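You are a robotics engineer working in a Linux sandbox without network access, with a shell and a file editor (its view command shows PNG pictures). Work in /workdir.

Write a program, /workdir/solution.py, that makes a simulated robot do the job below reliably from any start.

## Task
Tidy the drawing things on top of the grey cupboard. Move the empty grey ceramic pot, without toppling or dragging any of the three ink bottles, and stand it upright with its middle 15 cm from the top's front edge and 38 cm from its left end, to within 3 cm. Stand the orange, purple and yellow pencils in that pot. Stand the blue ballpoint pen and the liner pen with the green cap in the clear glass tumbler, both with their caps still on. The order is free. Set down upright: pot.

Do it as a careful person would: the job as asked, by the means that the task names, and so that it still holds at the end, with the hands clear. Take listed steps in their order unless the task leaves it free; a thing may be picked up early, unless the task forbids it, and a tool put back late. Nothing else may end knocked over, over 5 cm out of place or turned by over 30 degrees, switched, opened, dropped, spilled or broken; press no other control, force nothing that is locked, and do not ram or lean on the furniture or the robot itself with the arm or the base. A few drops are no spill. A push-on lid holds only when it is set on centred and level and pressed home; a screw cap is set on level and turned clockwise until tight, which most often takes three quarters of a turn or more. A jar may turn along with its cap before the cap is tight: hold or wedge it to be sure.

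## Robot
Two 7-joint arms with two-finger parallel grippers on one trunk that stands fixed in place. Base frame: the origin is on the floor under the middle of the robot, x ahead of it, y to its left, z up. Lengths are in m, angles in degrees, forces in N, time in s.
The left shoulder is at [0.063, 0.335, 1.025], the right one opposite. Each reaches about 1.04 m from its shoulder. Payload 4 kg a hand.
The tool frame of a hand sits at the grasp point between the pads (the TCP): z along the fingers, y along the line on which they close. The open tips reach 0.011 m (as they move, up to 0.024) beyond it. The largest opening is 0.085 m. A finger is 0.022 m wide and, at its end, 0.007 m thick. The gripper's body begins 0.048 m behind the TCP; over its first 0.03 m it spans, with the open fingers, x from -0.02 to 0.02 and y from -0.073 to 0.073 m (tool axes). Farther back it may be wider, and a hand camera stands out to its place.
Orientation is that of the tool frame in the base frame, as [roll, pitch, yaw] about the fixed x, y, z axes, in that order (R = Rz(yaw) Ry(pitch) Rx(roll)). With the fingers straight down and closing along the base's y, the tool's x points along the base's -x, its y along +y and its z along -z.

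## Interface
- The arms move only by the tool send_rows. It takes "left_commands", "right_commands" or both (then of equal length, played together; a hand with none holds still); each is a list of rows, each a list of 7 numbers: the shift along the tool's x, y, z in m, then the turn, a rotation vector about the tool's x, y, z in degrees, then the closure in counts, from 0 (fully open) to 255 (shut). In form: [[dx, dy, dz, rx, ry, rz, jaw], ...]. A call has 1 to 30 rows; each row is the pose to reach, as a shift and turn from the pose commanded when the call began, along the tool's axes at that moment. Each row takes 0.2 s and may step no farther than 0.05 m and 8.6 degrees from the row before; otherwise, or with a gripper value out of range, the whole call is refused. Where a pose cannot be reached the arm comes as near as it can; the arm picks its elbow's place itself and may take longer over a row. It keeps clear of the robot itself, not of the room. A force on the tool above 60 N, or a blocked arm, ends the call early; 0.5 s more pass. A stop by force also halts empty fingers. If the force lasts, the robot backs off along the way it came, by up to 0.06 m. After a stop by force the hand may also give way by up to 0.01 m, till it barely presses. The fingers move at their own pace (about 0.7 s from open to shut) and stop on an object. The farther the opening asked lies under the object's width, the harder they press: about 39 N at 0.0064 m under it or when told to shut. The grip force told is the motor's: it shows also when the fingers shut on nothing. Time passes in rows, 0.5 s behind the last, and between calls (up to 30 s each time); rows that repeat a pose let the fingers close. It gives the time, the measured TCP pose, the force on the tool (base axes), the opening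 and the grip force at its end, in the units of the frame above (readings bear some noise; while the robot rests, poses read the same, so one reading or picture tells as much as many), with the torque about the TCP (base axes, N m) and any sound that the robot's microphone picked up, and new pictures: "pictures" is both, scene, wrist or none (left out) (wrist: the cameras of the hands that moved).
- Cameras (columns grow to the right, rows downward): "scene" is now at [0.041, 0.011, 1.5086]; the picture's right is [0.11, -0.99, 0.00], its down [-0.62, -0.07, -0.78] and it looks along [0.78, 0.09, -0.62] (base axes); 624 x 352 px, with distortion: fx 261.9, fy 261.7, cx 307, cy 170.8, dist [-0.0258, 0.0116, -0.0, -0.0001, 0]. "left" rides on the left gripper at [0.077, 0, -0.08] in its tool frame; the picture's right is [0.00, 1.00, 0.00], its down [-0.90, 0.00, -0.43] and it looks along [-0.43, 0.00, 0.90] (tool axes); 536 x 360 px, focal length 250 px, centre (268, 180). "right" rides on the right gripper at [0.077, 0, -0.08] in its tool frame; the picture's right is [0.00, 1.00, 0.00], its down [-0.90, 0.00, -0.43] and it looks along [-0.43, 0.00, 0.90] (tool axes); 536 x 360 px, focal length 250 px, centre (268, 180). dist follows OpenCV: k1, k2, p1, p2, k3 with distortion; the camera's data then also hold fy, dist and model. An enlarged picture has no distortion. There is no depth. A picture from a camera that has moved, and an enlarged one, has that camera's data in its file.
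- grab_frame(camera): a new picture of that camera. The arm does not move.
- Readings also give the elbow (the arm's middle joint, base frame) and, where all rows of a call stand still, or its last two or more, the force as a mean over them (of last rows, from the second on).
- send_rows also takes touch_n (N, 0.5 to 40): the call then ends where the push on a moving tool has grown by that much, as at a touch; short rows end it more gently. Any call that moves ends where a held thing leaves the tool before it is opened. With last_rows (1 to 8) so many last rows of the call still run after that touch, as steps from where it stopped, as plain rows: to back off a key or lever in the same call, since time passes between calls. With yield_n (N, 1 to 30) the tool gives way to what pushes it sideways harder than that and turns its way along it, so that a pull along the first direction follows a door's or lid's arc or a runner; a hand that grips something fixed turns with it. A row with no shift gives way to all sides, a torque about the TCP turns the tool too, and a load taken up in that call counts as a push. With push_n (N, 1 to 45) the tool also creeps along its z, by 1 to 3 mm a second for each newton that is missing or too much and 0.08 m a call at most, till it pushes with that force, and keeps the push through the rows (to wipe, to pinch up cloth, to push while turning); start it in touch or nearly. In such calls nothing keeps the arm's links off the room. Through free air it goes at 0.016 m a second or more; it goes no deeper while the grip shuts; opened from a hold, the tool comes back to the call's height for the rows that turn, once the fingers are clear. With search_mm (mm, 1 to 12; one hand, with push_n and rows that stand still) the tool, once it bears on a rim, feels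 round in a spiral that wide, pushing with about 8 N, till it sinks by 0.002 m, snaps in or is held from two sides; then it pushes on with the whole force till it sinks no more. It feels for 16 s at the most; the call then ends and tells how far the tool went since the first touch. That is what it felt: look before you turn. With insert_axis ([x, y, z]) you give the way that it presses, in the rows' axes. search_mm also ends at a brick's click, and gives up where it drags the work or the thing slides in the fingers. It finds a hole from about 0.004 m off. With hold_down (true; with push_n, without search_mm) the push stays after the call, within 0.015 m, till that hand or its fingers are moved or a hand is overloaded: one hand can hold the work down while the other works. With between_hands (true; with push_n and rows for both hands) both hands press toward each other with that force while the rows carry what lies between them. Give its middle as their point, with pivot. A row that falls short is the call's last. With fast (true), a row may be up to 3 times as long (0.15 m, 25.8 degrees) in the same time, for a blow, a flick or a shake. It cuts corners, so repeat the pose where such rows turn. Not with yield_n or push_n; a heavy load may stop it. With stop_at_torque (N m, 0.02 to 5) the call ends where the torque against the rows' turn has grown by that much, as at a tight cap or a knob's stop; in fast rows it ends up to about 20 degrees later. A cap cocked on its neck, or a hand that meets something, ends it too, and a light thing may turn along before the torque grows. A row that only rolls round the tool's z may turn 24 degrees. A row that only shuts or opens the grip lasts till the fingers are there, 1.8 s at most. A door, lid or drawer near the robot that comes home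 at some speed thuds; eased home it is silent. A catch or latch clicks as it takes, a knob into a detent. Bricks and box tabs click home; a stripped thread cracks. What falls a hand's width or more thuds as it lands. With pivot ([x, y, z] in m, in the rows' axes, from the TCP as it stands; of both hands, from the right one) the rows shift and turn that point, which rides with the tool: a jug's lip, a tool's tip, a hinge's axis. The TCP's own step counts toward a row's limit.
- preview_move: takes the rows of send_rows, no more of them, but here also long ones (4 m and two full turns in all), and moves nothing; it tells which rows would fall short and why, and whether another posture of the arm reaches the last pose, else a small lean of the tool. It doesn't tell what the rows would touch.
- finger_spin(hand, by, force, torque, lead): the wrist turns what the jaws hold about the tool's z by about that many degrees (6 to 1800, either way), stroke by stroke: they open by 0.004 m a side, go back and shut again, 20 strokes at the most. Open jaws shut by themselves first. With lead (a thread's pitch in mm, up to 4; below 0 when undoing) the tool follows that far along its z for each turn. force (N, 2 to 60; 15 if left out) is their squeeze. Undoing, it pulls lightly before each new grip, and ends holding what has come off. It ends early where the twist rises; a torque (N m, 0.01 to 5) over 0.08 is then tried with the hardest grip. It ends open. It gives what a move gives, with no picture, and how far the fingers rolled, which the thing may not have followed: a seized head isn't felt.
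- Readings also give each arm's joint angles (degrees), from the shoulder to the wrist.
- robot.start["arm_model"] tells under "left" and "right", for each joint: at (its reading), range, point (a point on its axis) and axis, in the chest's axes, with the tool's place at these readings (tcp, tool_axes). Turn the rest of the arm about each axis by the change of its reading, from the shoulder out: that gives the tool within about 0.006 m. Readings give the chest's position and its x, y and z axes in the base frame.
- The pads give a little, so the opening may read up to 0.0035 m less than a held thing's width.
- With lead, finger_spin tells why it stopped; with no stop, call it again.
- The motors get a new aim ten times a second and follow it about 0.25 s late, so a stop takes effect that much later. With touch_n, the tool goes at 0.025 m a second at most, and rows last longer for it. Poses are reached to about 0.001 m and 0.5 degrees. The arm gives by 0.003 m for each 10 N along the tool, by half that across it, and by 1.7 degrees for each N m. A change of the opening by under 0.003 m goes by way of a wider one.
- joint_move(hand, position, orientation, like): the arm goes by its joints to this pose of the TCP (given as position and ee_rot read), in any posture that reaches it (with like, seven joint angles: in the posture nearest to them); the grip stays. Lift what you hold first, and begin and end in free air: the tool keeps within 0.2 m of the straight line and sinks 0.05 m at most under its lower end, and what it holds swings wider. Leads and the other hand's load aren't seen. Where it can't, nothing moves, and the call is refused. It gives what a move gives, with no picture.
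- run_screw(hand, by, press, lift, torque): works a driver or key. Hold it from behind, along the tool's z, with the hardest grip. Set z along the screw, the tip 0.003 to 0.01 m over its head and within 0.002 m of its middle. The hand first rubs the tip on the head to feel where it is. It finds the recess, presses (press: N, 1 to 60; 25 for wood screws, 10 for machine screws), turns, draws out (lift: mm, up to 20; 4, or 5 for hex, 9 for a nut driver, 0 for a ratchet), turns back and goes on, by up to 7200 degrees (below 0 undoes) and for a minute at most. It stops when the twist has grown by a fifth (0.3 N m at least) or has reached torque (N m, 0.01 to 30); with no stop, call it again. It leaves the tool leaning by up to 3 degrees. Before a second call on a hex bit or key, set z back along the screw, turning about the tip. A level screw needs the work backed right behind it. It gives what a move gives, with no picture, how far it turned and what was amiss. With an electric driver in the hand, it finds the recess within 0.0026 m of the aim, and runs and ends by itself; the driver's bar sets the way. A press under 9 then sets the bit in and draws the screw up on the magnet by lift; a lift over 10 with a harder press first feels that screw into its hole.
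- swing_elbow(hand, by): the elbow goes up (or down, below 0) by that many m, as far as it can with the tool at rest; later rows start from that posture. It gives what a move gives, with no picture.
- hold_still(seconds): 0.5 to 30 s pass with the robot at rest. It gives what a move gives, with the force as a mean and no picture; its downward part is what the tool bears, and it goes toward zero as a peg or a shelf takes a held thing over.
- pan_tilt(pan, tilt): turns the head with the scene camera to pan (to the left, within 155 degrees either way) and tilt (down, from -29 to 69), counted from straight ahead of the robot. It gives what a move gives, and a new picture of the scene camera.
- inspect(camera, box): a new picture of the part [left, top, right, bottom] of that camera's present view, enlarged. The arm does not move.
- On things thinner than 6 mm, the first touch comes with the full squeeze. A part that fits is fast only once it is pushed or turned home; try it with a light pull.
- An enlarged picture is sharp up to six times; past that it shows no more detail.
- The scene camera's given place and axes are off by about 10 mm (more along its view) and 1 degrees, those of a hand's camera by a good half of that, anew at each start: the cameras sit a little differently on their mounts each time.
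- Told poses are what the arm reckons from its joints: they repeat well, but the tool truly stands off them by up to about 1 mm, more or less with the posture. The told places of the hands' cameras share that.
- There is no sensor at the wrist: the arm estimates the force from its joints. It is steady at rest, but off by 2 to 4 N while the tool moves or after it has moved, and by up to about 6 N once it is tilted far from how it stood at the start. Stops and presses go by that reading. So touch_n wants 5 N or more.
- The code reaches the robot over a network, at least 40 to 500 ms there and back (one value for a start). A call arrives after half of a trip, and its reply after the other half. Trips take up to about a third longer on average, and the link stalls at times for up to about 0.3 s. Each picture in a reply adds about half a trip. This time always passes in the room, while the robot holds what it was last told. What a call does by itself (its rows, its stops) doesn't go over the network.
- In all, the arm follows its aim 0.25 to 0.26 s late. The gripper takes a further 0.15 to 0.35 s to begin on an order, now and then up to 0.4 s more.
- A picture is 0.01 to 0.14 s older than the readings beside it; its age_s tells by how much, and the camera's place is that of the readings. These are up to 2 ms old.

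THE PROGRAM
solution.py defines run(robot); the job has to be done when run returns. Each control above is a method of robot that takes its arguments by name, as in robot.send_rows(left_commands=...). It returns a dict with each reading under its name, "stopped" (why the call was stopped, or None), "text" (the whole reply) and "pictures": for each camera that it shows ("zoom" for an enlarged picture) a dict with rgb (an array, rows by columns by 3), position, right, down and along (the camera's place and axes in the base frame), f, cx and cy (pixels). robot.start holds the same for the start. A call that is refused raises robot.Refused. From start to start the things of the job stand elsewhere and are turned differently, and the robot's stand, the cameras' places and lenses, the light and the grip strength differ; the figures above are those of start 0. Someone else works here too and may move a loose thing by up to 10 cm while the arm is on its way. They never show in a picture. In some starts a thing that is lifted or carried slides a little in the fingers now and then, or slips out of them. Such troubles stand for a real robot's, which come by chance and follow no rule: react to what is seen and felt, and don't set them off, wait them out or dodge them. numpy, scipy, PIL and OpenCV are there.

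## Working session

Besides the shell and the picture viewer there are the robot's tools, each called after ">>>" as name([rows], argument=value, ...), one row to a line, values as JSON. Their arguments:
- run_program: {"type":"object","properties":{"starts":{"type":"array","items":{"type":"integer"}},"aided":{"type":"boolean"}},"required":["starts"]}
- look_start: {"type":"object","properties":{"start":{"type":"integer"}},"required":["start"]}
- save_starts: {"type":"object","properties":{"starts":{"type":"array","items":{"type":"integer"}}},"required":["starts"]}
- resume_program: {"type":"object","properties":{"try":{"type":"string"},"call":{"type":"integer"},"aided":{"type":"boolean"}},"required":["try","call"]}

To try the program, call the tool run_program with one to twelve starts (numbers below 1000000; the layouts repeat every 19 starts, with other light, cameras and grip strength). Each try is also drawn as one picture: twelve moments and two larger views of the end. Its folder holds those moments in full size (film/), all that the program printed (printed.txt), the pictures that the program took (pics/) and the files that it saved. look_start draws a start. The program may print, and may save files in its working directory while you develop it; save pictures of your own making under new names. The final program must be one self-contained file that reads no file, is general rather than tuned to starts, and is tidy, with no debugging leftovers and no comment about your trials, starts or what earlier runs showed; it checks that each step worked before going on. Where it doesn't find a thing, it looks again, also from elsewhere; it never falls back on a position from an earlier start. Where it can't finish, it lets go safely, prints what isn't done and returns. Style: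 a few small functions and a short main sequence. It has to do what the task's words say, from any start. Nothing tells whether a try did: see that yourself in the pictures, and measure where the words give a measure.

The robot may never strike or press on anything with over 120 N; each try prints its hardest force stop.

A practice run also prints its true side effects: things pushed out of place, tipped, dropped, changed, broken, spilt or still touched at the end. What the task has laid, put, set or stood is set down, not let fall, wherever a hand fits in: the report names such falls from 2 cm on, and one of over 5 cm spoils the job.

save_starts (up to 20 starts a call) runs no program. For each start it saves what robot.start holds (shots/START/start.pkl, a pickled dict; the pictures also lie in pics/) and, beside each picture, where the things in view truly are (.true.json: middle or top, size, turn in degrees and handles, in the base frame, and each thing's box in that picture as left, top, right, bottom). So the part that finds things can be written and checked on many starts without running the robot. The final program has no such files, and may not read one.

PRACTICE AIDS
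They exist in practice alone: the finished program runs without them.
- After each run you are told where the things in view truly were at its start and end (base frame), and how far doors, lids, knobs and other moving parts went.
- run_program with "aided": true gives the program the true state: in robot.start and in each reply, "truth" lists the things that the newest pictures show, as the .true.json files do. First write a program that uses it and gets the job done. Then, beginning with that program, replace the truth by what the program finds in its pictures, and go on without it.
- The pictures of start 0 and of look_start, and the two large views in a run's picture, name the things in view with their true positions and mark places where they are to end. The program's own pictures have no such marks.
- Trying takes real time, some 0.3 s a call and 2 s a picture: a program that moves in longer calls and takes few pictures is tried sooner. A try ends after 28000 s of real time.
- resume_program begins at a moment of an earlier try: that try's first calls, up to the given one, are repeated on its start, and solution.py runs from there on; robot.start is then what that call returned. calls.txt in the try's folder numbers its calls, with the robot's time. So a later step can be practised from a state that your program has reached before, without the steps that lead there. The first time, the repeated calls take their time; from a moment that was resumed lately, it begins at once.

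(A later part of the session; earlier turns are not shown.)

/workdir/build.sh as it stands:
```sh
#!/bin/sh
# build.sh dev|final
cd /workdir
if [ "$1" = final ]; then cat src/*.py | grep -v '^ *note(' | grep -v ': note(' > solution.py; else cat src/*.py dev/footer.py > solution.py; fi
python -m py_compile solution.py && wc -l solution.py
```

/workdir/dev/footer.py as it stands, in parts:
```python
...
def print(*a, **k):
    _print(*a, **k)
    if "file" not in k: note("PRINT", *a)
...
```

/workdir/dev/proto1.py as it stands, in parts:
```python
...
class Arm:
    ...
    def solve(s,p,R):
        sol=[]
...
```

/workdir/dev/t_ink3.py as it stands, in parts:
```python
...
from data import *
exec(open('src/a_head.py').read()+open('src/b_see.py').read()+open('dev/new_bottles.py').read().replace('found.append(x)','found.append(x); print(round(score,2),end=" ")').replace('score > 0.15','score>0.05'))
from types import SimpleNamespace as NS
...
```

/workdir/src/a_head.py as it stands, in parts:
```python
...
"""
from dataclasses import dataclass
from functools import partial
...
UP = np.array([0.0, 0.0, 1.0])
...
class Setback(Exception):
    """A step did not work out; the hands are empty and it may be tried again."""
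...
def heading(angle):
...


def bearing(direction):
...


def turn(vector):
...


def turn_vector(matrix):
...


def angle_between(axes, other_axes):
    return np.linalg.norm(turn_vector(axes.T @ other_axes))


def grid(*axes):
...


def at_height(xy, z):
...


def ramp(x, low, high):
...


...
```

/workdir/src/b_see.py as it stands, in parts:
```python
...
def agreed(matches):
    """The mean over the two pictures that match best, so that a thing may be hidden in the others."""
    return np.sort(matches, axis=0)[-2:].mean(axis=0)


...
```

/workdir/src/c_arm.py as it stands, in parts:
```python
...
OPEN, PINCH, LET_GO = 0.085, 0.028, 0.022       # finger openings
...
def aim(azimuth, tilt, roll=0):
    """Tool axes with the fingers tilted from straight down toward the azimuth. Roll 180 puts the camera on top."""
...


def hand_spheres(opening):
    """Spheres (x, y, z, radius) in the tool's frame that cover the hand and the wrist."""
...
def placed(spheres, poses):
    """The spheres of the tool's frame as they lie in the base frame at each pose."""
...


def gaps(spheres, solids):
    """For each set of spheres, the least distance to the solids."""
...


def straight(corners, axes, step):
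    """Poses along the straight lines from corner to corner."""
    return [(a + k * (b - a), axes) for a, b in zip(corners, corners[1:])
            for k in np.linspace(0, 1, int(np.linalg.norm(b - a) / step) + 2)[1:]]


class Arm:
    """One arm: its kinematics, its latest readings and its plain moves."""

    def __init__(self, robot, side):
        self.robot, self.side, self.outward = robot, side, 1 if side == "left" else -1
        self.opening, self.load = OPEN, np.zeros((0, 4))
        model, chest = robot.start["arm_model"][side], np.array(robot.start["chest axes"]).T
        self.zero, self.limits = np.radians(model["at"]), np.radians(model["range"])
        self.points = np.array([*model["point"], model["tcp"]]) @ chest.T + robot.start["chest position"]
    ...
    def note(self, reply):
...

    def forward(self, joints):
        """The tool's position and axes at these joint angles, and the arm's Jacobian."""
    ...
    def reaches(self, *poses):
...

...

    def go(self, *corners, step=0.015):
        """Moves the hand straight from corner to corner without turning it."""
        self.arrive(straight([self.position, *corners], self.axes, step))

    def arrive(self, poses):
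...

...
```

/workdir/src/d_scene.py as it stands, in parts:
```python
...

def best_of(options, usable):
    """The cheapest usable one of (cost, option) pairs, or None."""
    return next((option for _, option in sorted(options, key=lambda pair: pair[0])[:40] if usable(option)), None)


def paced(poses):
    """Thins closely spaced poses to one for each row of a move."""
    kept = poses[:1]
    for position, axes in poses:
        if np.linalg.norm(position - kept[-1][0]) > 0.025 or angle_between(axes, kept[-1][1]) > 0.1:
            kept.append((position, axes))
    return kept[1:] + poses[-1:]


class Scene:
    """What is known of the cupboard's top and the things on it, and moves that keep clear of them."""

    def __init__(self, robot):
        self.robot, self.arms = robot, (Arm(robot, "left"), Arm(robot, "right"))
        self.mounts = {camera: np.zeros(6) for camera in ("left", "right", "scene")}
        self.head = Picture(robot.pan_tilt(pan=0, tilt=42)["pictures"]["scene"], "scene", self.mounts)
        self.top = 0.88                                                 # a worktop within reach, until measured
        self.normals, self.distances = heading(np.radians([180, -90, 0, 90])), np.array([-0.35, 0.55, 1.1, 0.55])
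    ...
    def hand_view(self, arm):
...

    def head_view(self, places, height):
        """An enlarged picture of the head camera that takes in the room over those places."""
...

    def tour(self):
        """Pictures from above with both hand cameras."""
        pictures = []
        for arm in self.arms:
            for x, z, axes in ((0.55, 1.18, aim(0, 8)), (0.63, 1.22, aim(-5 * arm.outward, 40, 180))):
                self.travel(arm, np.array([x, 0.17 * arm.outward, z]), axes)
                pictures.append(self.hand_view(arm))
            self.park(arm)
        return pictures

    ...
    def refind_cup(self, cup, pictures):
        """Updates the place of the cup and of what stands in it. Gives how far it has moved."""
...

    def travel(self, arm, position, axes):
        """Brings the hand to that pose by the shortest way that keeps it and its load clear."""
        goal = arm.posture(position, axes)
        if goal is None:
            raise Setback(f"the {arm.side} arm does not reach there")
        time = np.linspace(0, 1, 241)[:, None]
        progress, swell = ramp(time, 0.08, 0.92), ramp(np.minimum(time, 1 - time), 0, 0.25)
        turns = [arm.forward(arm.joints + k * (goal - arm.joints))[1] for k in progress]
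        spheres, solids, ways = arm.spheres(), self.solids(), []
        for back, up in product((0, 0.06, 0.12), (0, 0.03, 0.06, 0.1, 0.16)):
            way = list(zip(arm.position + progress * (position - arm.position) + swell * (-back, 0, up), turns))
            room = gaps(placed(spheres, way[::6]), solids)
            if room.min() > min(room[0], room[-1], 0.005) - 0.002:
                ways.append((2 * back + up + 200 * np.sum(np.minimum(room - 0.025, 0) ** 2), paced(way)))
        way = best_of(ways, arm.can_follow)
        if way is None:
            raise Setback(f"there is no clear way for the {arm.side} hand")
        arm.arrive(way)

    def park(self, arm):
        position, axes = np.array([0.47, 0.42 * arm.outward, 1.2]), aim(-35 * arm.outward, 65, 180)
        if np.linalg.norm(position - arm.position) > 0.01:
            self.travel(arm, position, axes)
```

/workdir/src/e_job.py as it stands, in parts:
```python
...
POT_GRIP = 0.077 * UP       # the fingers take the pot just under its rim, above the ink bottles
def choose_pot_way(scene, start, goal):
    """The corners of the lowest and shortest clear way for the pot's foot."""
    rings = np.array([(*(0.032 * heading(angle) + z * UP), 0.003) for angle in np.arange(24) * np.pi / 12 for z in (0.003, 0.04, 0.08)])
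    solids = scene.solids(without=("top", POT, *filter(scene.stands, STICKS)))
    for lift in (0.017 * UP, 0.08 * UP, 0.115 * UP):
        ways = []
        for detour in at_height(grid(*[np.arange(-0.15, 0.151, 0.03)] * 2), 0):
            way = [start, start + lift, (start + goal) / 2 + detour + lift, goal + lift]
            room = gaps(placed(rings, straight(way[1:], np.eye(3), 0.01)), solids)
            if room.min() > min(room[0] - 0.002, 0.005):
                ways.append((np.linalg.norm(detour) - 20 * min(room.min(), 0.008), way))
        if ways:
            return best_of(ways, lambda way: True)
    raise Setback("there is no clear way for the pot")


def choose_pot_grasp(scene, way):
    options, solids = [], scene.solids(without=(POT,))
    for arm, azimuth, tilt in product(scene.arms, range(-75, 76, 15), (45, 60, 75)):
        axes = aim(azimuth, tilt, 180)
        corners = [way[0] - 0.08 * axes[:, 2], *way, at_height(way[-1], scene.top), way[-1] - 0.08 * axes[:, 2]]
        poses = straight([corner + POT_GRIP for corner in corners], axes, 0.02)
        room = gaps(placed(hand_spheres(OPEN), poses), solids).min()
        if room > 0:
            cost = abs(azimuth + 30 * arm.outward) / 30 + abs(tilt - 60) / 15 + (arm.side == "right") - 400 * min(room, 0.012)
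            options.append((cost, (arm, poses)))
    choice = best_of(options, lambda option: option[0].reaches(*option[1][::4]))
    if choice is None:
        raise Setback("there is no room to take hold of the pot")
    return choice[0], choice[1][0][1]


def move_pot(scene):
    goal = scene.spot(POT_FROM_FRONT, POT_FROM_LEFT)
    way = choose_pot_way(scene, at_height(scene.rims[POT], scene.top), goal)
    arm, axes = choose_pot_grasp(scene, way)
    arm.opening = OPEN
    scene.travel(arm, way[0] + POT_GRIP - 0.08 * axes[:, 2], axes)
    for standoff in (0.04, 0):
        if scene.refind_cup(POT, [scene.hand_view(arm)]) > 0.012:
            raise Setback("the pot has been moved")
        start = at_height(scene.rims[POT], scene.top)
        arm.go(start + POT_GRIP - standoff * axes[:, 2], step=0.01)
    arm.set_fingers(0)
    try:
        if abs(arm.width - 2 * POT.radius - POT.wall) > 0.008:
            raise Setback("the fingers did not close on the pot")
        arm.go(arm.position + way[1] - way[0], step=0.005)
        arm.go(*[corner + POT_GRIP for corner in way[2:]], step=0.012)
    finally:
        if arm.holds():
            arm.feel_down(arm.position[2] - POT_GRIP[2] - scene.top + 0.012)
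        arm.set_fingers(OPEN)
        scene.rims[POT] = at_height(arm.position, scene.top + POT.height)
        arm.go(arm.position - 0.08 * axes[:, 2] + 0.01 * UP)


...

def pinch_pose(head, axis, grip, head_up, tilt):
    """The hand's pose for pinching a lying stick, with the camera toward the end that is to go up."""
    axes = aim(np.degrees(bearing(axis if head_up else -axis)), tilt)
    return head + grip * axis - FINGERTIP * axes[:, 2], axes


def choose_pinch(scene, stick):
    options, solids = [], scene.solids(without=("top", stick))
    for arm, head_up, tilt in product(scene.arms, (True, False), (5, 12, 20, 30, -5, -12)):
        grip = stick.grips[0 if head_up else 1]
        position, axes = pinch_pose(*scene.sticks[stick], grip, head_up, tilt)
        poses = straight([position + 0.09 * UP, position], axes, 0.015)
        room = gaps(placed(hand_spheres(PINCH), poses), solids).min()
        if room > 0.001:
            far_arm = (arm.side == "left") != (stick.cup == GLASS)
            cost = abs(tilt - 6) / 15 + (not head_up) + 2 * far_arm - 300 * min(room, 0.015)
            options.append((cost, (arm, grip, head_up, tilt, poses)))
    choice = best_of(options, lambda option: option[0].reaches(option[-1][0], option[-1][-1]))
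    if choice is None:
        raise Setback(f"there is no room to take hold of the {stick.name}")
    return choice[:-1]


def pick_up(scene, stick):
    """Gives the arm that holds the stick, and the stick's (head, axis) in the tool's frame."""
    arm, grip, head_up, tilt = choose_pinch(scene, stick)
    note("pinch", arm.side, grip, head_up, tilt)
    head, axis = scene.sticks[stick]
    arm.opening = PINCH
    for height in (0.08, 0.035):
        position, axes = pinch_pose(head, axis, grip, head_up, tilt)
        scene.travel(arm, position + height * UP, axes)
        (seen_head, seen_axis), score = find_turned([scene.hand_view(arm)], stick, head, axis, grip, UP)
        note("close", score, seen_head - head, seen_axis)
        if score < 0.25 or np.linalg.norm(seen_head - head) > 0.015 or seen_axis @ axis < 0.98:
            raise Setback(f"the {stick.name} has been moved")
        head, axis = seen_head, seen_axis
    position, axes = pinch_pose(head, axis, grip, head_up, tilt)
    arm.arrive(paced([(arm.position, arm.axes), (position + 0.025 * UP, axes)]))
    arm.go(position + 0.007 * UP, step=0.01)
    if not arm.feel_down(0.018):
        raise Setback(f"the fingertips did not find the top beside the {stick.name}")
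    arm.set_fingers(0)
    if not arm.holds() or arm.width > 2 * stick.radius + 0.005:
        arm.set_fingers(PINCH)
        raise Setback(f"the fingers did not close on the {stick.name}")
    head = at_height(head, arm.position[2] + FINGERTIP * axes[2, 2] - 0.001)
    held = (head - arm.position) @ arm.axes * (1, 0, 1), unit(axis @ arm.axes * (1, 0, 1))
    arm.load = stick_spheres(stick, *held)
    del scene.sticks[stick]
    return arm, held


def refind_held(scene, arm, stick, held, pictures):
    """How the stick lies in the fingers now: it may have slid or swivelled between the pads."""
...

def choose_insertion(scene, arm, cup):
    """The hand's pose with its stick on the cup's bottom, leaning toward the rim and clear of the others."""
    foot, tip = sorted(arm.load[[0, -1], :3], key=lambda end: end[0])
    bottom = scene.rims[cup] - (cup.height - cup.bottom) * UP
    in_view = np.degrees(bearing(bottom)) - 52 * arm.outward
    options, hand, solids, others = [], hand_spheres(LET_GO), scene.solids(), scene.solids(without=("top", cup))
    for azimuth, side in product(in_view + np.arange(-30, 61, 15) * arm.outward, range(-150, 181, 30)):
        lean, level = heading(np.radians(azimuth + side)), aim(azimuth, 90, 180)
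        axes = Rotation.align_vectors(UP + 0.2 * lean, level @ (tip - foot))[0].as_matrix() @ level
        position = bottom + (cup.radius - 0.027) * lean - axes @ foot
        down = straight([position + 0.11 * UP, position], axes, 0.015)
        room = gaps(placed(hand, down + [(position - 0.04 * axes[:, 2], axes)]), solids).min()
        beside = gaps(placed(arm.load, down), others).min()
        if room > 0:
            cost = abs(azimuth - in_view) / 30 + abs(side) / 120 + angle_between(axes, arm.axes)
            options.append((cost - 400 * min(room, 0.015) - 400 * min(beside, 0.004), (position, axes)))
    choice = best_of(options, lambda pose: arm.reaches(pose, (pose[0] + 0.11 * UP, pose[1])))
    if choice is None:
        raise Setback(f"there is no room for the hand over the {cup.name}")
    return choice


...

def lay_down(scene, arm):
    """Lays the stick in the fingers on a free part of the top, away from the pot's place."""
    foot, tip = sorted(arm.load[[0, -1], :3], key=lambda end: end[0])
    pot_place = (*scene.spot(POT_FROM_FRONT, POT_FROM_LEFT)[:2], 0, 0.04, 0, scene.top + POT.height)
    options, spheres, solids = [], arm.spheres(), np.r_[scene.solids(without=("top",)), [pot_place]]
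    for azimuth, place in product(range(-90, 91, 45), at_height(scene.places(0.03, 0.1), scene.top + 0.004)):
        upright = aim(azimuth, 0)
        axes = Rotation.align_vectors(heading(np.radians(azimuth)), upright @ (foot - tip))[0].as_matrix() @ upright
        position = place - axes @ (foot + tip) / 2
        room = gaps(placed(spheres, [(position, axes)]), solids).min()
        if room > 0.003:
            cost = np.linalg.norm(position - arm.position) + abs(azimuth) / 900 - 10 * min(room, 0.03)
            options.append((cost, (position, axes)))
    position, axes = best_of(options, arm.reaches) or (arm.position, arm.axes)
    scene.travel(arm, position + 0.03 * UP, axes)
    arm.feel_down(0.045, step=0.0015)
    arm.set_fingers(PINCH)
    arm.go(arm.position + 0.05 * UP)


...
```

```bash
cd /workdir; cut -c1-260 runs/009_start0/notes.txt | tail -42
```

```text
[156] PREVIEW right hand would fall short: row 9, 10, 11, 12, 13, 14, 15 (row 9: joint 6 at its end (1 is at the shoulder); short by 0.027 m and 15.0 degrees; another posture of the arm reaches the last pose)
[157] PREVIEW right hand would fall short: row 8, 9, 10, 11, 12, 13, 14 (row 8: joint 6 at its end (1 is at the shoulder); short by 0.01 m and 6.0 degrees; another posture of the arm reaches the last pose)
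[158] PREVIEW right hand would fall short: row 9, 10, 11, 12, 13 (row 9: joint 6 at its end (1 is at the shoulder); short by 0.004 m and 2.0 degrees; another posture of the arm reaches the last pose)
[159] PREVIEW right hand would fall short: row 8, 9, 10, 11, 12, 13, 14, 15, 16 (row 8: joint 6 at its end (1 is at the shoulder); short by 0.012 m and 7.0 degrees; another posture of the arm reaches the last pose)
[160] PREVIEW right hand would fall short: row 9, 10, 11 (row 9: joint 6 at its end (1 is at the shoulder); short by 0.003 m and 2.0 degrees; another posture of the arm reaches the last pose)
[161] PREVIEW right hand would fall short: row 9, 10, 11, 12, 13, 14 (row 9: joint 6 at its end (1 is at the shoulder); short by 0.003 m and 2.0 degrees; another posture of the arm reaches the last pose)
[162] PREVIEW right hand would fall short: row 9, 10, 11, 12, 13, 14 (row 9: joint 6 at its end (1 is at the shoulder); short by 0.009 m and 5.0 degrees; another posture of the arm reaches the last pose)
[164]    park/travel/arrive right 20 t 273.4 [0.3978, -0.2136, 1.1078] [1.4, -0.7, 0.5] 0.022 [-15.1, 38.2, -29.2, 66.7, -17.7, 117.4, 105.4] 
[165]    park/travel/arrive right 20 t 277.9 [0.4231, -0.4095, 1.194] [0.1, -1.4, 2.6] 0.022 [-54.7, -1.6, 4.2, 110.7, -60.7, 86.3, 116.4] 
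[166]    park/travel/arrive right 3 t 279.1 [0.4704, -0.4193, 1.2006] [0.6, -0.9, 1.7] 0.022 [-52.0, 2.2, 2.5, 109.2, -66.8, 81.0, 109.5] 
[169] liner pen [0.29, 0.58] (array([0.858, 0.203, 1.043]), array([-0.241,  0.194, -0.951]))
[169] ballpoint pen [0.15, 0.54] (array([0.797, 0.297, 1.042]), array([ 0.25 , -0.564, -0.787]))
[169] orange pencil [0.31, 0.32] (array([0.66 , 0.027, 1.059]), array([-0.189, -0.191, -0.963]))
[169] purple pencil [0.29, 0.34] (array([0.605, 0.02 , 1.035]), array([ 0.59 , -0.053, -0.806]))
[169] yellow pencil [0.76] (array([ 0.6  , -0.23 ,  0.907]), array([1., 0., 0.]))
[169] dict_values([(array([ 0.627, -0.005,  0.994]), 0.4195995330810547), (array([0.82 , 0.234, 0.996]), 0.34717267751693726)]) dict_values([[array([0.779, 0.09 ]), array([ 0.779, -0.11 ]), array([ 0.779, -0.05 ])], [array([ 0.775, -0.269])]])
[169] pinch right 0.03 True 5
[171]    pick_up/travel/arrive right 20 t 291.1 [0.5957, -0.2698, 1.0475] [0.6, -2.0, -0.2] 0.028 [-8.5, 32.5, -16.4, 64.1, -2.0, 82.7, 147.0] 
[172]    pick_up/travel/arrive right 6 t 292.9 [0.6278, -0.2302, 1.0065] [-1.5, -0.9, 0.8] 0.028 [0.9, 36.2, -18.7, 65.0, 12.8, 75.6, 161.6] 
[173] close 0.848 [ 0.001 -0.001  0.   ] [1.    0.007 0.   ]
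[175]    pick_up/travel/arrive right 2 t 294.6 [0.6286, -0.2312, 0.9621] [2.0, -1.3, 1.9] 0.028 [0.3, 38.2, -18.7, 69.8, 13.6, 69.3, 161.3] 
[176] close 0.858 [-0.     0.002  0.   ] [ 1.   -0.02  0.  ]
[177]    stand_stick/pick_up/arrive right 1 t 295.6 [0.6292, -0.2303, 0.9525] [0.7, -0.2, 1.3] 0.028 [0.7, 38.7, -18.3, 70.7, 13.6, 67.9, 159.5] 
[178]    pick_up/go/arrive right 2 t 296.5 [0.6285, -0.2301, 0.934] [0.1, -0.3, 0.3] 0.028 [0.7, 39.5, -18.2, 72.7, 14.1, 65.2, 159.0] 
[179]    stand_stick/pick_up/feel_down right 19 t 300.3 [0.6285, -0.2299, 0.9244] [-0.7, -0.3, 1.5] 0.028 [0.6, 40.1, -18.2, 73.6, 14.4, 63.9, 158.8] ["stopped in row 16 (right hand): the force on the tool changed by as much as was asked; the commanded pose no
[180]    stand_stick/pick_up/set_fingers right 1 t 301.6 [0.6286, -0.2302, 0.925] [2.0, -1.8, 1.6] 0.008 [0.6, 39.7, -18.2, 74.2, 14.5, 63.1, 158.6] 
[181]    stand_stick/go/arrive right 5 t 303.2 [0.6212, -0.2299, 0.9641] [0.0, -1.4, 0.8] 0.008 [0.2, 36.9, -19.1, 72.0, 13.8, 68.2, 159.1] 
[183]    insert/travel/arrive right 20 t 308.8 [0.4765, -0.083, 1.0893] [0.3, -2.4, 2.7] 0.008 [-34.3, 37.0, -37.1, 112.6, -72.6, 66.6, 159.4] 
[184]    insert/travel/arrive right 8 t 311.1 [0.5896, -0.0319, 1.1296] [-0.3, -0.5, 1.1] 0.008 [0.8, 30.7, -11.4, 124.9, -136.4, 72.3, 173.1] 
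[186] refind pot [ 0.627 -0.005  0.994] 0.371
[187] held 0.614 [0.001 0.    0.001] [-0.003 -0.    -0.04 ]
[189]    insert/travel/arrive right 4 t 314.0 [0.5901, -0.0266, 1.1296] [0.0, -3.1, 0.8] 0.008 [-4.1, 33.9, -9.7, 112.7, -112.5, 73.2, 161.1] 
[191] refind pot [ 0.627 -0.005  0.994] 0.391
[192] held 0.708 [-0.001 -0.     0.001] [-0.     0.    -0.008]
[193]    stand_stick/insert/arrive right 1 t 315.9 [0.5915, -0.0268, 1.1318] [-0.4, -1.9, 2.7] 0.008 [-4.1, 34.2, -9.8, 112.5, -112.9, 73.7, 161.7] 
[194]    stand_stick/insert/feel_down right 20 t 320.4 [0.5916, -0.0269, 1.033] [-0.7, -3.0, 2.9] 0.008 [-3.2, 47.4, -8.4, 114.4, -114.6, 79.8, 175.7] 
[195]    stand_stick/insert/feel_down right 18 t 324.5 [0.5913, -0.0265, 1.0128] [0.4, -3.5, 3.4] 0.008 [4.4, 49.7, 2.2, 114.5, -117.2, 87.8, 175.2] ["stopped in row 18 (right hand): the force on the tool changed by as much as was asked; the commanded pose now
[195] lowered [ 0.     0.001 -0.008]
[196]    stand_stick/insert/set_fingers right 1 t 325.7 [0.5921, -0.027, 1.0125] [-0.4, -3.4, 3.1] 0.022 [4.3, 49.8, 2.2, 114.4, -117.1, 87.7, 175.1] 
[197]    insert/go/arrive right 6 t 327.4 [0.5714, -0.0727, 1.0102] [-0.3, -2.2, 3.5] 0.022 [3.2, 49.5, 9.9, 118.4, -112.6, 95.8, 175.6] 
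[198] PREVIEW right hand would fall short: row 7, 8, 9, 10, 11, 12, 13 (row 7: joint 6 at its end (1 is at the shoulder); short by 0.018 m and 10.0 degrees; another posture of the arm reaches the last pose)
[200]    park/travel/arrive right 20 t 332.3 [0.4755, -0.2028, 1.081] [-0.2, -1.2, -0.3] 0.022 [-21.1, 59.0, -66.5, 49.9, 3.9, 117.4, 87.1] ['right hand out of reach, approached as far as the arm can: row 16 (row 16: joint 6 at its end (1 is at the shoulder); 
```

```bash
cd /workdir; cat > dev/t_ik.py <<'E'
import pickle,sys
from types import SimpleNamespace as NS
exec(''.join(open(f'src/{f}.py').read() for f in ('a_head','b_see','c_arm')))
np.set_printoptions(precision=0,suppress=True,linewidth=200)
st,log,cal=pickle.load(open(sys.argv[1]+'/log.pkl','rb'))
arms={s:Arm(NS(start=st),s) for s in('left','right')}
print(np.degrees(arms['left'].limits).tolist())
for i,(name,kw,stack,o) in enumerate(log):
    if name!='send_rows': continue
    side='left' if 'left_commands' in kw else 'right'; a=arms[side]; rows=np.array(kw[side+'_commands'])
    q=a.joints.copy(); q0=q.copy(); p0,R0,_=a.forward(q)
    for r in rows:
        p=p0+R0@r[:3]; R=R0@turn(np.radians(r[3:6]))
        for it in range(8):
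            h,t,J=a.forward(q); e=np.r_[p-h,0.3*turn_vector(R@t.T)]*(0.3 if it<5 else 1)
            q=np.clip(q+J.T@np.linalg.solve(J@J.T+1e-4*np.eye(6),e),*a.limits.T)
    a.note(o)
    if abs(a.joints-q0).max()>0.5: print(i,side[0],stack[-4],np.degrees(q0),'->',np.degrees(a.joints),'err',np.degrees(q-a.joints))
E
python dev/t_ik.py runs/009_start0
```

```text
[[-175.0, 175.0], [-126.0, 126.0], [-175.0, 175.0], [2.0, 145.0], [-175.0, 175.0], [-117.0, 117.0], [-175.0, 175.0]]
5 l tour [ 23.  24.   6.  52.  -0.  97. 163.] -> [40. 15. 28. 68. -1. 69. 42.] err [ 0.  0.  0. -0. -0.  0.  0.]
6 l tour [40. 15. 28. 68. -1. 69. 42.] -> [50. 13. 39. 76. -2. 55. -9.] err [-1. -0. -2.  0.  1. -0. -1.]
9 l park [50. 13. 39. 76. -2. 55. -9.] -> [ 53. -32.  77. 111. -35.  49.  83.] err [-3.  6.  4. -0. -9.  6.  8.]
14 r tour [ 20.  24.   1.  52.   2.  97. 162.] -> [37. 15. 22. 68.  2. 69. 41.] err [-0.  0.  1. -0. -1. -0.  1.]
15 r tour [37. 15. 22. 68.  2. 69. 41.] -> [ 46.  12.  33.  76.   0.  54. -10.] err [-2. -0. -2. -0.  1.  0. -1.]
18 r park [ 46.  12.  33.  76.   0.  54. -10.] -> [ 56. -37.  73. 111. -26.  45.  75.] err [ -5.  10.   6.  -0. -15.   8.  13.]
26 l move_pot [ 53. -32.  77. 111. -35.  49.  83.] -> [154. -55. 104. 103. -59. -36. 100.] err [-0.  0.  0.  0.  0.  0.  0.]
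38 l park [154. -48.  93. 126. -55. -53.  79.] -> [ 89. -58.  80.  97.  -5.  61.  74.] err [-1.  6.  6.  0. -9.  1.  9.]
44 l pick_up [ 60. -44.  68. 111. -11.  41.  60.] -> [140. -21. 110.  98.  36.  52. 100.] err [-0.  0.  1. -0. -1. -0.  1.]
45 l pick_up [140. -21. 110.  98.  36.  52. 100.] -> [172. -49. 115.  61.  47.  88. 134.] err [ 0.  0.  1.  0. -0. -1.  0.]
56 l insert [171. -51. 115.  68.  49.  83. 132.] -> [138. -58. 102.  68.  14.  37.  82.] err [-0. -0.  0. -0. -0.  0.  0.]
57 l insert [138. -58. 102.  68.  14.  37.  82.] -> [138. -54. 110.  80.  -1.  11.  53.] err [ 0.  0.  0.  0. -1. -0.  1.]
67 l park [134. -59. 111.  90.   4.   4.  55.] -> [ 62. -47.  67. 110.  -5.  41.  53.] err [-0. -0. -0.  0. -0.  0.  1.]
72 l pick_up [ 62. -47.  67. 110.  -5.  41.  53.] -> [ 31.  35.  58.  77. -34.  80. -51.] err [ 1.  1.  2.  0. -2.  1.  1.]
84 l insert [ 26.  43.  56.  74. -40.  83. -60.] -> [ -8.  39.  20.  76. -88.  73.  64.] err [ 0.  0.  1. -0. -0.  0.  0.]
85 l insert [ -8.  39.  20.  76. -88.  73.  64.] -> [  -5.   42.   16.   84. -116.   64.  114.] err [-0. -0. -0.  0.  0. -0. -0.]
99 l park [  -9.   49.   15.   94. -119.   74.  130.] -> [-20.  10.  12.  86. -35.  81. 116.] err [12.  1. 15.  0. -3.  2.  2.]
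100 l park [-20.  10.  12.  86. -35.  81. 116.] -> [-33.   2.  22. 109. -67.  82. 109.] err [ 0. -0.  0.  0. -0. -0.  0.]
105 r pick_up [ 56. -37.  73. 111. -26.  45.  75.] -> [ 62.  13.  51. 106.  -4.  30. 130.] err [-1. -0. -1. -0. -0.  0.  0.]
106 r pick_up [ 62.  13.  51. 106.  -4.  30. 130.] -> [ 51.  27.  34.  91.  -6.  38. 160.] err [-0. -0. -0. -0.  0. -0. -1.]
117 r insert [ 46.  28.  26.  95.   0.  32. 154.] -> [ 40.  24.  36.  52. -35.  74.  72.] err [ 1.  0.  1.  0. -1. -0.  0.]
118 r insert [ 40.  24.  36.  52. -35.  74.  72.] -> [ 41.  22.  33.  81. -55.  49.  63.] err [-1.  0. -0. -0.  0.  1. -0.]
128 r park [ 34.  21.  25. 102. -73.  39.  90.] -> [-11.   2.  45. 110. -67.  83. 110.] err [ 2. -0.  2.  0. -0. -0.  0.]
133 r pick_up [-11.   2.  45. 110. -67.  83. 110.] -> [ 19.  33.  26.  62. -22.  88. 153.] err [-0. -0. -1.  0.  0. -0. -0.]
145 r insert [ 19.  37.   5.  69.  -2.  69. 166.] -> [  -9.   25.  -20.  112. -109.   53.  163.] err [ 1. -0.  1. -0. -0.  0. -0.]
151 r stand_stick [   3.   23.  -16.  121. -139.   53.  173.] -> [  30.   37.   20.  126. -143.   79.  171.] err [ -7.  -1. -10.  -0.   0.  -4.   4.]
163 r park [  31.   40.   29.  134. -139.   92.  171.] -> [-15.  38. -29.  67. -18. 117. 105.] err [10. -2. 21.  0. -7. -0. 10.]
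164 r park [-15.  38. -29.  67. -18. 117. 105.] -> [-55.  -2.   4. 111. -61.  86. 116.] err [-1. -0. -1.  0. -0.  0.  0.]
170 r pick_up [-52.   2.   2. 109. -67.  81. 110.] -> [ -8.  32. -16.  64.  -2.  83. 147.] err [ 0. -0.  1.  0. -1. -0.  0.]
182 r insert [  0.  37. -19.  72.  14.  68. 159.] -> [-34.  37. -37. 113. -73.  67. 159.] err [ 1.  0.  1. -0.  0.  0. -0.]
183 r insert [-34.  37. -37. 113. -73.  67. 159.] -> [   1.   31.  -11.  125. -136.   72.  173.] err [-5.  1. -8.  0. -1. -3.  2.]
199 r park [   3.   50.   10.  118. -113.   96.  176.] -> [-21.  59. -66.  50.   4. 117.  87.] err [ 20. -32.  61.  14. -14. -10.  27.]
```

```bash
cd /workdir; cp src/c_arm.py dev/c_arm_old.py; python - <<'E'
s=open('src/c_arm.py').read()
a=s.index('class Arm:')
s=s[:a]+'''def paced(poses, step=0.025, angle=0.1):
    """Thins closely spaced poses to one for each row of a move."""
    kept = poses[:1]
    for position, axes in poses:
        if np.linalg.norm(position - kept[-1][0]) > step or angle_between(axes, kept[-1][1]) > angle:
            kept.append((position, axes))
    return kept[1:] + poses[-1:]


class Arm:
    """One arm: its latest readings and its plain moves. A pose is a pair of position and axes."""

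    def __init__(self, robot, side):
        self.robot, self.side, self.outward = robot, side, 1 if side == "left" else -1
        self.opening, self.load = OPEN, np.zeros((0, 4))
        self.read(robot.start)

    def read(self, reply):
        self.position, self.width = np.array(reply[self.side + "_position"]), reply[self.side + "_width"]
        self.axes = Rotation.from_euler("xyz", reply[self.side + "_ee_rot"], degrees=True).as_matrix()

    def is_at(self, position, axes, slack=1):
        return np.linalg.norm(position - self.position) < 0.005 * slack and angle_between(axes, self.axes) < 0.025 * slack

    def holds(self):
        return self.opening == 0 and self.width > 0.003

    def spheres(self):
        return np.concatenate([hand_spheres(max(self.width, self.opening)), self.load])

    def rows(self, poses):
        jaw = round(255 * (1 - self.opening / OPEN))
        return {self.side + "_commands": [
            [*((position - self.position) @ self.axes).tolist(), *np.degrees(turn_vector(self.axes.T @ axes)).tolist(), jaw]
            for position, axes in poses]}

    def can_follow(self, poses):
        text = self.robot.preview_move(**self.rows(paced(poses, 0.05, 0.25)[-30:]))["text"]
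        if "every row is in reach" not in text: note("PREVIEW", text)
        return "every row is in reach" in text

    def follow(self, poses, **options):
        """Sends the hand through the poses. Tells whether it got to the end without being stopped."""
        for first in range(0, len(poses), 20):
            reply = self.robot.send_rows(**self.rows(poses[first:first + 20]), **options)
            self.read(reply)
            if reply["stopped"] or not self.is_at(*poses[first:first + 20][-1]):
                return False
        return True

    def go(self, *corners, step=0.015):
        """Moves the hand straight from corner to corner without turning it."""
        if not self.follow(straight([self.position, *corners], self.axes, step)):
            raise Setback(f"the {self.side} hand was stopped on its way")

    def feel_down(self, depth, step=0.001, force=6):
        """Lowers the hand by up to that depth. Tells whether it met something."""
        return not self.follow(straight([self.position, self.position - depth * UP], self.axes, step), touch_n=force)

    def set_fingers(self, opening):
        self.opening = opening
        self.follow([(self.position, self.axes)])
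        if opening:
            self.load = np.zeros((0, 4))

    def take_posture(self, position, axes, joints):
        """Goes to the pose by the joints, which undoes the drift of the elbow and the twist of the wrist."""
        with suppress(self.robot.Refused):
            angles = Rotation.from_matrix(axes).as_euler("xyz", degrees=True).tolist()
            self.read(self.robot.joint_move(hand=self.side, position=position.tolist(), orientation=angles, like=joints))
'''
open('src/c_arm.py','w').write(s)

h=open('src/a_head.py').read()
h=h.replace('from dataclasses','from contextlib import suppress\nfrom dataclasses')
h=h.replace('''def angle_between(axes, other_axes):
    return np.linalg.norm(turn_vector(axes.T @ other_axes))
''','''def least_turn(direction, onto):
    return Rotation.align_vectors(onto, direction)[0].as_matrix()


def angle_between(axes, other_axes):
    return np.arccos(np.clip((np.sum(axes * other_axes) - 1) / 2, -1, 1))
''')
open('src/a_head.py','w').write(h)

s=open('src/b_see.py').read()
s=s.replace('''    """The mean over the two pictures that match best, so that a thing may be hidden in the others."""
    return np.sort(matches, axis=0)[-2:].mean(axis=0)''','''    """High only where two of the pictures match; the thing may be hidden in the others."""
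    return np.sqrt(np.sort(matches, axis=0)[-2:]).mean(axis=0) ** 2''')
open('src/b_see.py','w').write(s)

s=open('src/d_scene.py').read()
a=s.index('def paced'); b=s.index('class Scene')
s=s[:a]+s[b:]
s=s.replace('[:40] if usable','[:24] if usable')
a=s.index('    def travel(')
s=s[:a]+'''    def route(self, arm, poses):
        """A short way to the first pose that keeps the hand and its load clear and lets it go on through the rest."""
        position, axes = poses[0]
        time = np.linspace(0, 1, 241)[:, None]
        progress, swell = ramp(time, 0.08, 0.92), ramp(np.minimum(time, 1 - time), 0, 0.25)
        swing = least_turn(arm.axes[:, 2], axes[:, 2])
        roll = turn_vector((swing @ arm.axes).T @ axes)
        spheres, solids, ways = arm.spheres(), self.solids(), []
        for twist in (roll, roll - np.copysign(2 * np.pi, roll[2]) * UP):
            turns = Rotation.from_rotvec(progress * turn_vector(swing)).as_matrix() @ arm.axes @ Rotation.from_rotvec(progress * twist).as_matrix()
            options = []
            for back, up in product((0, 0.06, 0.12), (0, 0.03, 0.06, 0.1, 0.16)):
                way = list(zip(arm.position + progress * (position - arm.position) + swell * (-back, 0, up), turns))
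                room = gaps(placed(spheres, way[::6]), solids)
                if room.min() > min(room[0], room[-1], 0.005) - 0.002:
                    crowding = np.sum(np.minimum(room - min(0.025, max(room[0], room[-1])), 0) ** 2)
                    options.append((2 * back + up + 0.05 * abs(twist[2]) + 200 * crowding, way))
            ways += [(cost, paced(way)) for cost, way in sorted(options, key=lambda option: option[0])[:2]]
        return best_of(ways, lambda way: arm.can_follow(way + poses))

    def travel(self, arm, *poses):
        """Brings the hand to the first pose, in a posture from which it can go on through the rest."""
        for _ in range(3):
            way, held = self.route(arm, list(poses)), arm.holds()
            if way and arm.follow(way):
                return
            if not way or held != arm.holds():
                break
        raise Setback(f"the {arm.side} hand did not get to where it was sent")

    def park(self, arm):
        pose = np.array([0.5, 0.42 * arm.outward, 1.2]), aim(-35 * arm.outward, 65, 180)
        if not arm.is_at(*pose):
            try:
                self.travel(arm, pose)
            except Setback:
                arm.follow(straight([arm.position, at_height(arm.position, self.top + 0.35)], arm.axes, 0.015))
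            arm.take_posture(*pose, PARKED_JOINTS)
'''
s=s.replace('self.travel(arm, np.array([x, 0.17 * arm.outward, z]), axes)','self.travel(arm, (np.array([x, 0.17 * arm.outward, z]), axes))')
s=s.replace('def best_of','PARKED_JOINTS = [-70, 12, -25, 105, -55, 68, 100]\n\n\ndef best_of')
open('src/d_scene.py','w').write(s)

s=open('src/e_job.py').read()
s=s.replace('''    choice = best_of(options, lambda option: option[0].reaches(*option[1][::4]))
    if choice is None:
        raise Setback("there is no room to take hold of the pot")
    return choice[0], choice[1][0][1]
''','''    return scene.start_best(options, "to take hold of the pot")
''')
s=s.replace('options.append((cost, (arm, poses)))','options.append((cost, (arm, poses, axes)))')
s=s.replace('''def choose_pot_grasp(scene, way):
''','''def reach_for_pot(scene, way):
    """Brings a hand before the pot, from a side that leaves it room all the way. Gives the arm and its axes."""
''')
s=s.replace('''    arm, axes = choose_pot_grasp(scene, way)
    arm.opening = OPEN
    scene.travel(arm, way[0] + POT_GRIP - 0.08 * axes[:, 2], axes)
''','''    arm, axes = reach_for_pot(scene, way)
''')
s=s.replace('''    return scene.start_best(options, "to take hold of the pot")''','''    return scene.start_best(options, OPEN, "take hold of the pot")''')
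s=s.replace('''def choose_pinch(scene, stick):
''','''def reach_for_stick(scene, stick):
    """Brings a hand over the lying stick. Gives the arm and how it is to pinch."""
''')
s=s.replace('''(arm, grip, head_up, tilt, poses)))
    choice = best_of(options, lambda option: option[0].reaches(option[-1][0], option[-1][-1]))
    if choice is None:
        raise Setback(f"there is no room to take hold of the {stick.name}")
    return choice[:-1]
''','''(arm, poses, grip, head_up, tilt)))
    return scene.start_best(options, PINCH, f"take hold of the {stick.name}")
''')
s=s.replace('arm, grip, head_up, tilt = choose_pinch(scene, stick)','arm, grip, head_up, tilt = reach_for_stick(scene, stick)')
s=s.replace('''    arm.opening = PINCH
    for height in (0.08, 0.035):
        position, axes = pinch_pose(head, axis, grip, head_up, tilt)
        scene.travel(arm, position + height * UP, axes)
        (seen_head''','''    for height in (0.03, 0.007):
        (seen_head''')
s=s.replace('''        head, axis = seen_head, seen_axis
    position, axes = pinch_pose(head, axis, grip, head_up, tilt)
    arm.arrive(paced([(arm.position, arm.axes), (position + 0.025 * UP, axes)]))
    arm.go(position + 0.007 * UP, step=0.01)
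''','''        head, axis = seen_head, seen_axis
        position, axes = pinch_pose(head, axis, grip, head_up, tilt)
        arm.go(position + height * UP, axes=axes, step=0.01)
''').replace('seen_axis @ axis < 0.98','seen_axis @ axis < 0.992')
a=s.index('def choose_insertion'); b=s.index('def lay_down')
s=s[:a]+'''def insertions(scene, arm, cup):
    """Ways to lower the held stick to the cup's bottom, leaning toward the rim and clear of the others."""
    foot, tip = sorted(arm.load[[0, -1], :3], key=lambda end: end[0])
    bottom = scene.rims[cup] - (cup.height - cup.bottom) * UP
    in_view = np.degrees(bearing(bottom)) - 52 * arm.outward
    options, hand, solids, others = [], hand_spheres(LET_GO), scene.solids(), scene.solids(without=("top", cup))
    for azimuth, side in product(in_view + np.arange(-30, 61, 15) * arm.outward, range(-150, 181, 30)):
        lean, level = heading(np.radians(azimuth + side)), aim(azimuth, 90, 180)
        axes = least_turn(level @ (tip - foot), UP + 0.2 * lean) @ level
        position = bottom + (cup.radius - 0.027) * lean - axes @ foot
        poses = straight([position + OVER_CUP, position, position - 0.05 * axes[:, 2]], axes, 0.015)
        room, beside = gaps(placed(hand, poses), solids).min(), gaps(placed(arm.load, poses[:-4]), others).min()
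        if room > 0:
            cost = abs(azimuth - in_view) / 30 + abs(side) / 120 + angle_between(axes, arm.axes)
            options.append((cost - 400 * min(room, 0.015) - 400 * min(beside, 0.004), (arm, poses)))
    return options


def insert(scene, arm, stick, held):
    """Holds the stick over its cup, checks both by sight, lowers it until it meets the bottom and lets go."""
    cup = stick.cup
    scene.start_best(insertions(scene, arm, cup), 0, f"get to the {cup.name}")
    for _ in range(5):
        around, seen_from = scene.rims[cup][:2] + grid((-0.13, 0.13), (-0.14, 0.14)), (arm.position, arm.axes)
        pictures = [scene.head_view(around, 0.27), *(scene.hand_view(other) for other in scene.arms if other is not arm)]
        scene.refind_cup(cup, pictures)
        held = refind_held(scene, arm, stick, held, pictures + [scene.hand_view(arm)])
        scene.start_best(insertions(scene, arm, cup), 0, f"get to the {cup.name}")
        if not arm.is_at(*seen_from, slack=4):
            continue
        above = arm.position
        if not arm.feel_down(OVER_CUP[2] - 0.012, step=0.005, force=8):
            arm.feel_down(0.027, step=0.0015)
        note("lowered", arm.position - above + OVER_CUP)
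        if not arm.holds():
            raise Setback(f"the {stick.name} slipped out of the fingers")
        if above[2] - arm.position[2] > OVER_CUP[2] - 0.03:
            arm.set_fingers(LET_GO)
            scene.sticks[stick] = arm.position + arm.axes @ held[0], arm.axes @ held[1]
            return arm.go(arm.position - 0.05 * arm.axes[:, 2], step=0.01)
        arm.go(above)
    raise Setback(f"the {stick.name} would not go into the {cup.name}")


'''+s[b:]
s=s.replace('''def pinch_pose(''','''OVER_CUP = 0.11 * UP        # how far over its place on the bottom a stick is held to be looked at


def pinch_pose(''')
s=s.replace('Rotation.align_vectors(heading(np.radians(azimuth)), upright @ (foot - tip))[0].as_matrix() @ upright','least_turn(upright @ (foot - tip), heading(np.radians(azimuth))) @ upright')
s=s.replace('''            options.append((cost, (position, axes)))
    position, axes = best_of(options, arm.reaches) or (arm.position, arm.axes)
    scene.travel(arm, position + 0.03 * UP, axes)
''','''            options.append((cost, (arm, straight([position + 0.03 * UP, position], axes, 0.03))))
    scene.start_best(options, 0, "lay down what it holds")
''')
open('src/e_job.py','w').write(s)

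s=open('src/c_arm.py').read()
s=s.replace('''    return [(a + k * (b - a), axes) for a, b in zip(corners, corners[1:])
            for k in np.linspace(0, 1, int(np.linalg.norm(b - a) / step) + 2)[1:]]''','''    return [(corners[0], axes)] + [(a + k * (b - a), axes) for a, b in zip(corners, corners[1:])
                                   for k in np.linspace(0, 1, int(np.linalg.norm(b - a) / step) + 2)[1:]]''')
s=s.replace('''    def go(self, *corners, step=0.015):
        """Moves the hand straight from corner to corner without turning it."""
        if not self.follow(straight([self.position, *corners], self.axes, step)):''','''    def go(self, *corners, axes=None, step=0.015):
        """Moves the hand straight from corner to corner, after at most a slight turn."""
        if not self.follow(straight([self.position, *corners], self.axes if axes is None else axes, step)):''')
open('src/c_arm.py','w').write(s)

s=open('src/d_scene.py').read()
a=s.index('    def travel('); b=s.index('    def park(')
s=s[:a]+'''    def start_best(self, options, opening, purpose):
        """Of options (cost, (arm, poses, *details)), takes the cheapest that the arm can carry out and brings the
        hand to its first pose. Gives the arm and the details."""
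        for _, (arm, poses, *details) in sorted(options, key=lambda option: option[0])[:24]:
            arm.opening, held = opening, arm.holds()
            way = self.route(arm, poses)
            if way and arm.follow(way):
                return arm, *details
            if held and not arm.holds():
                raise Setback("what the hand held has slipped out")
        raise Setback(f"no hand can {purpose}")

    def travel(self, arm, pose):
        self.start_best([(0, (arm, [pose]))] * 2, OPEN if arm.opening == OPEN else PINCH, "get to its viewpoint")

'''+s[b:]
s=s.replace('''def best_of(options, usable):
    """The cheapest usable one of (cost, option) pairs, or None."""
    return next((option for _, option in sorted(options, key=lambda pair: pair[0])[:24] if usable(option)), None)
''','''def cheapest(options, count):
    """The first few of (cost, option) pairs by their cost."""
    return sorted(options, key=lambda pair: pair[0])[:count]
''')
s=s.replace('sorted(options, key=lambda option: option[0])[:24]','cheapest(options, 24)').replace('sorted(options, key=lambda option: option[0])[:2]','cheapest(options, 2)')
s=s.replace('return best_of(ways, lambda way: arm.can_follow(way + poses))','return next((way for _, way in cheapest(ways, 4) if arm.can_follow(way + poses)), None)')
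open('src/d_scene.py','w').write(s)
s=open('src/e_job.py').read()
s=s.replace('return best_of(ways, lambda way: True)','return cheapest(ways, 1)[0][1]')
open('src/e_job.py','w').write(s)
E
./build.sh dev
```

```text
910 solution.py
```

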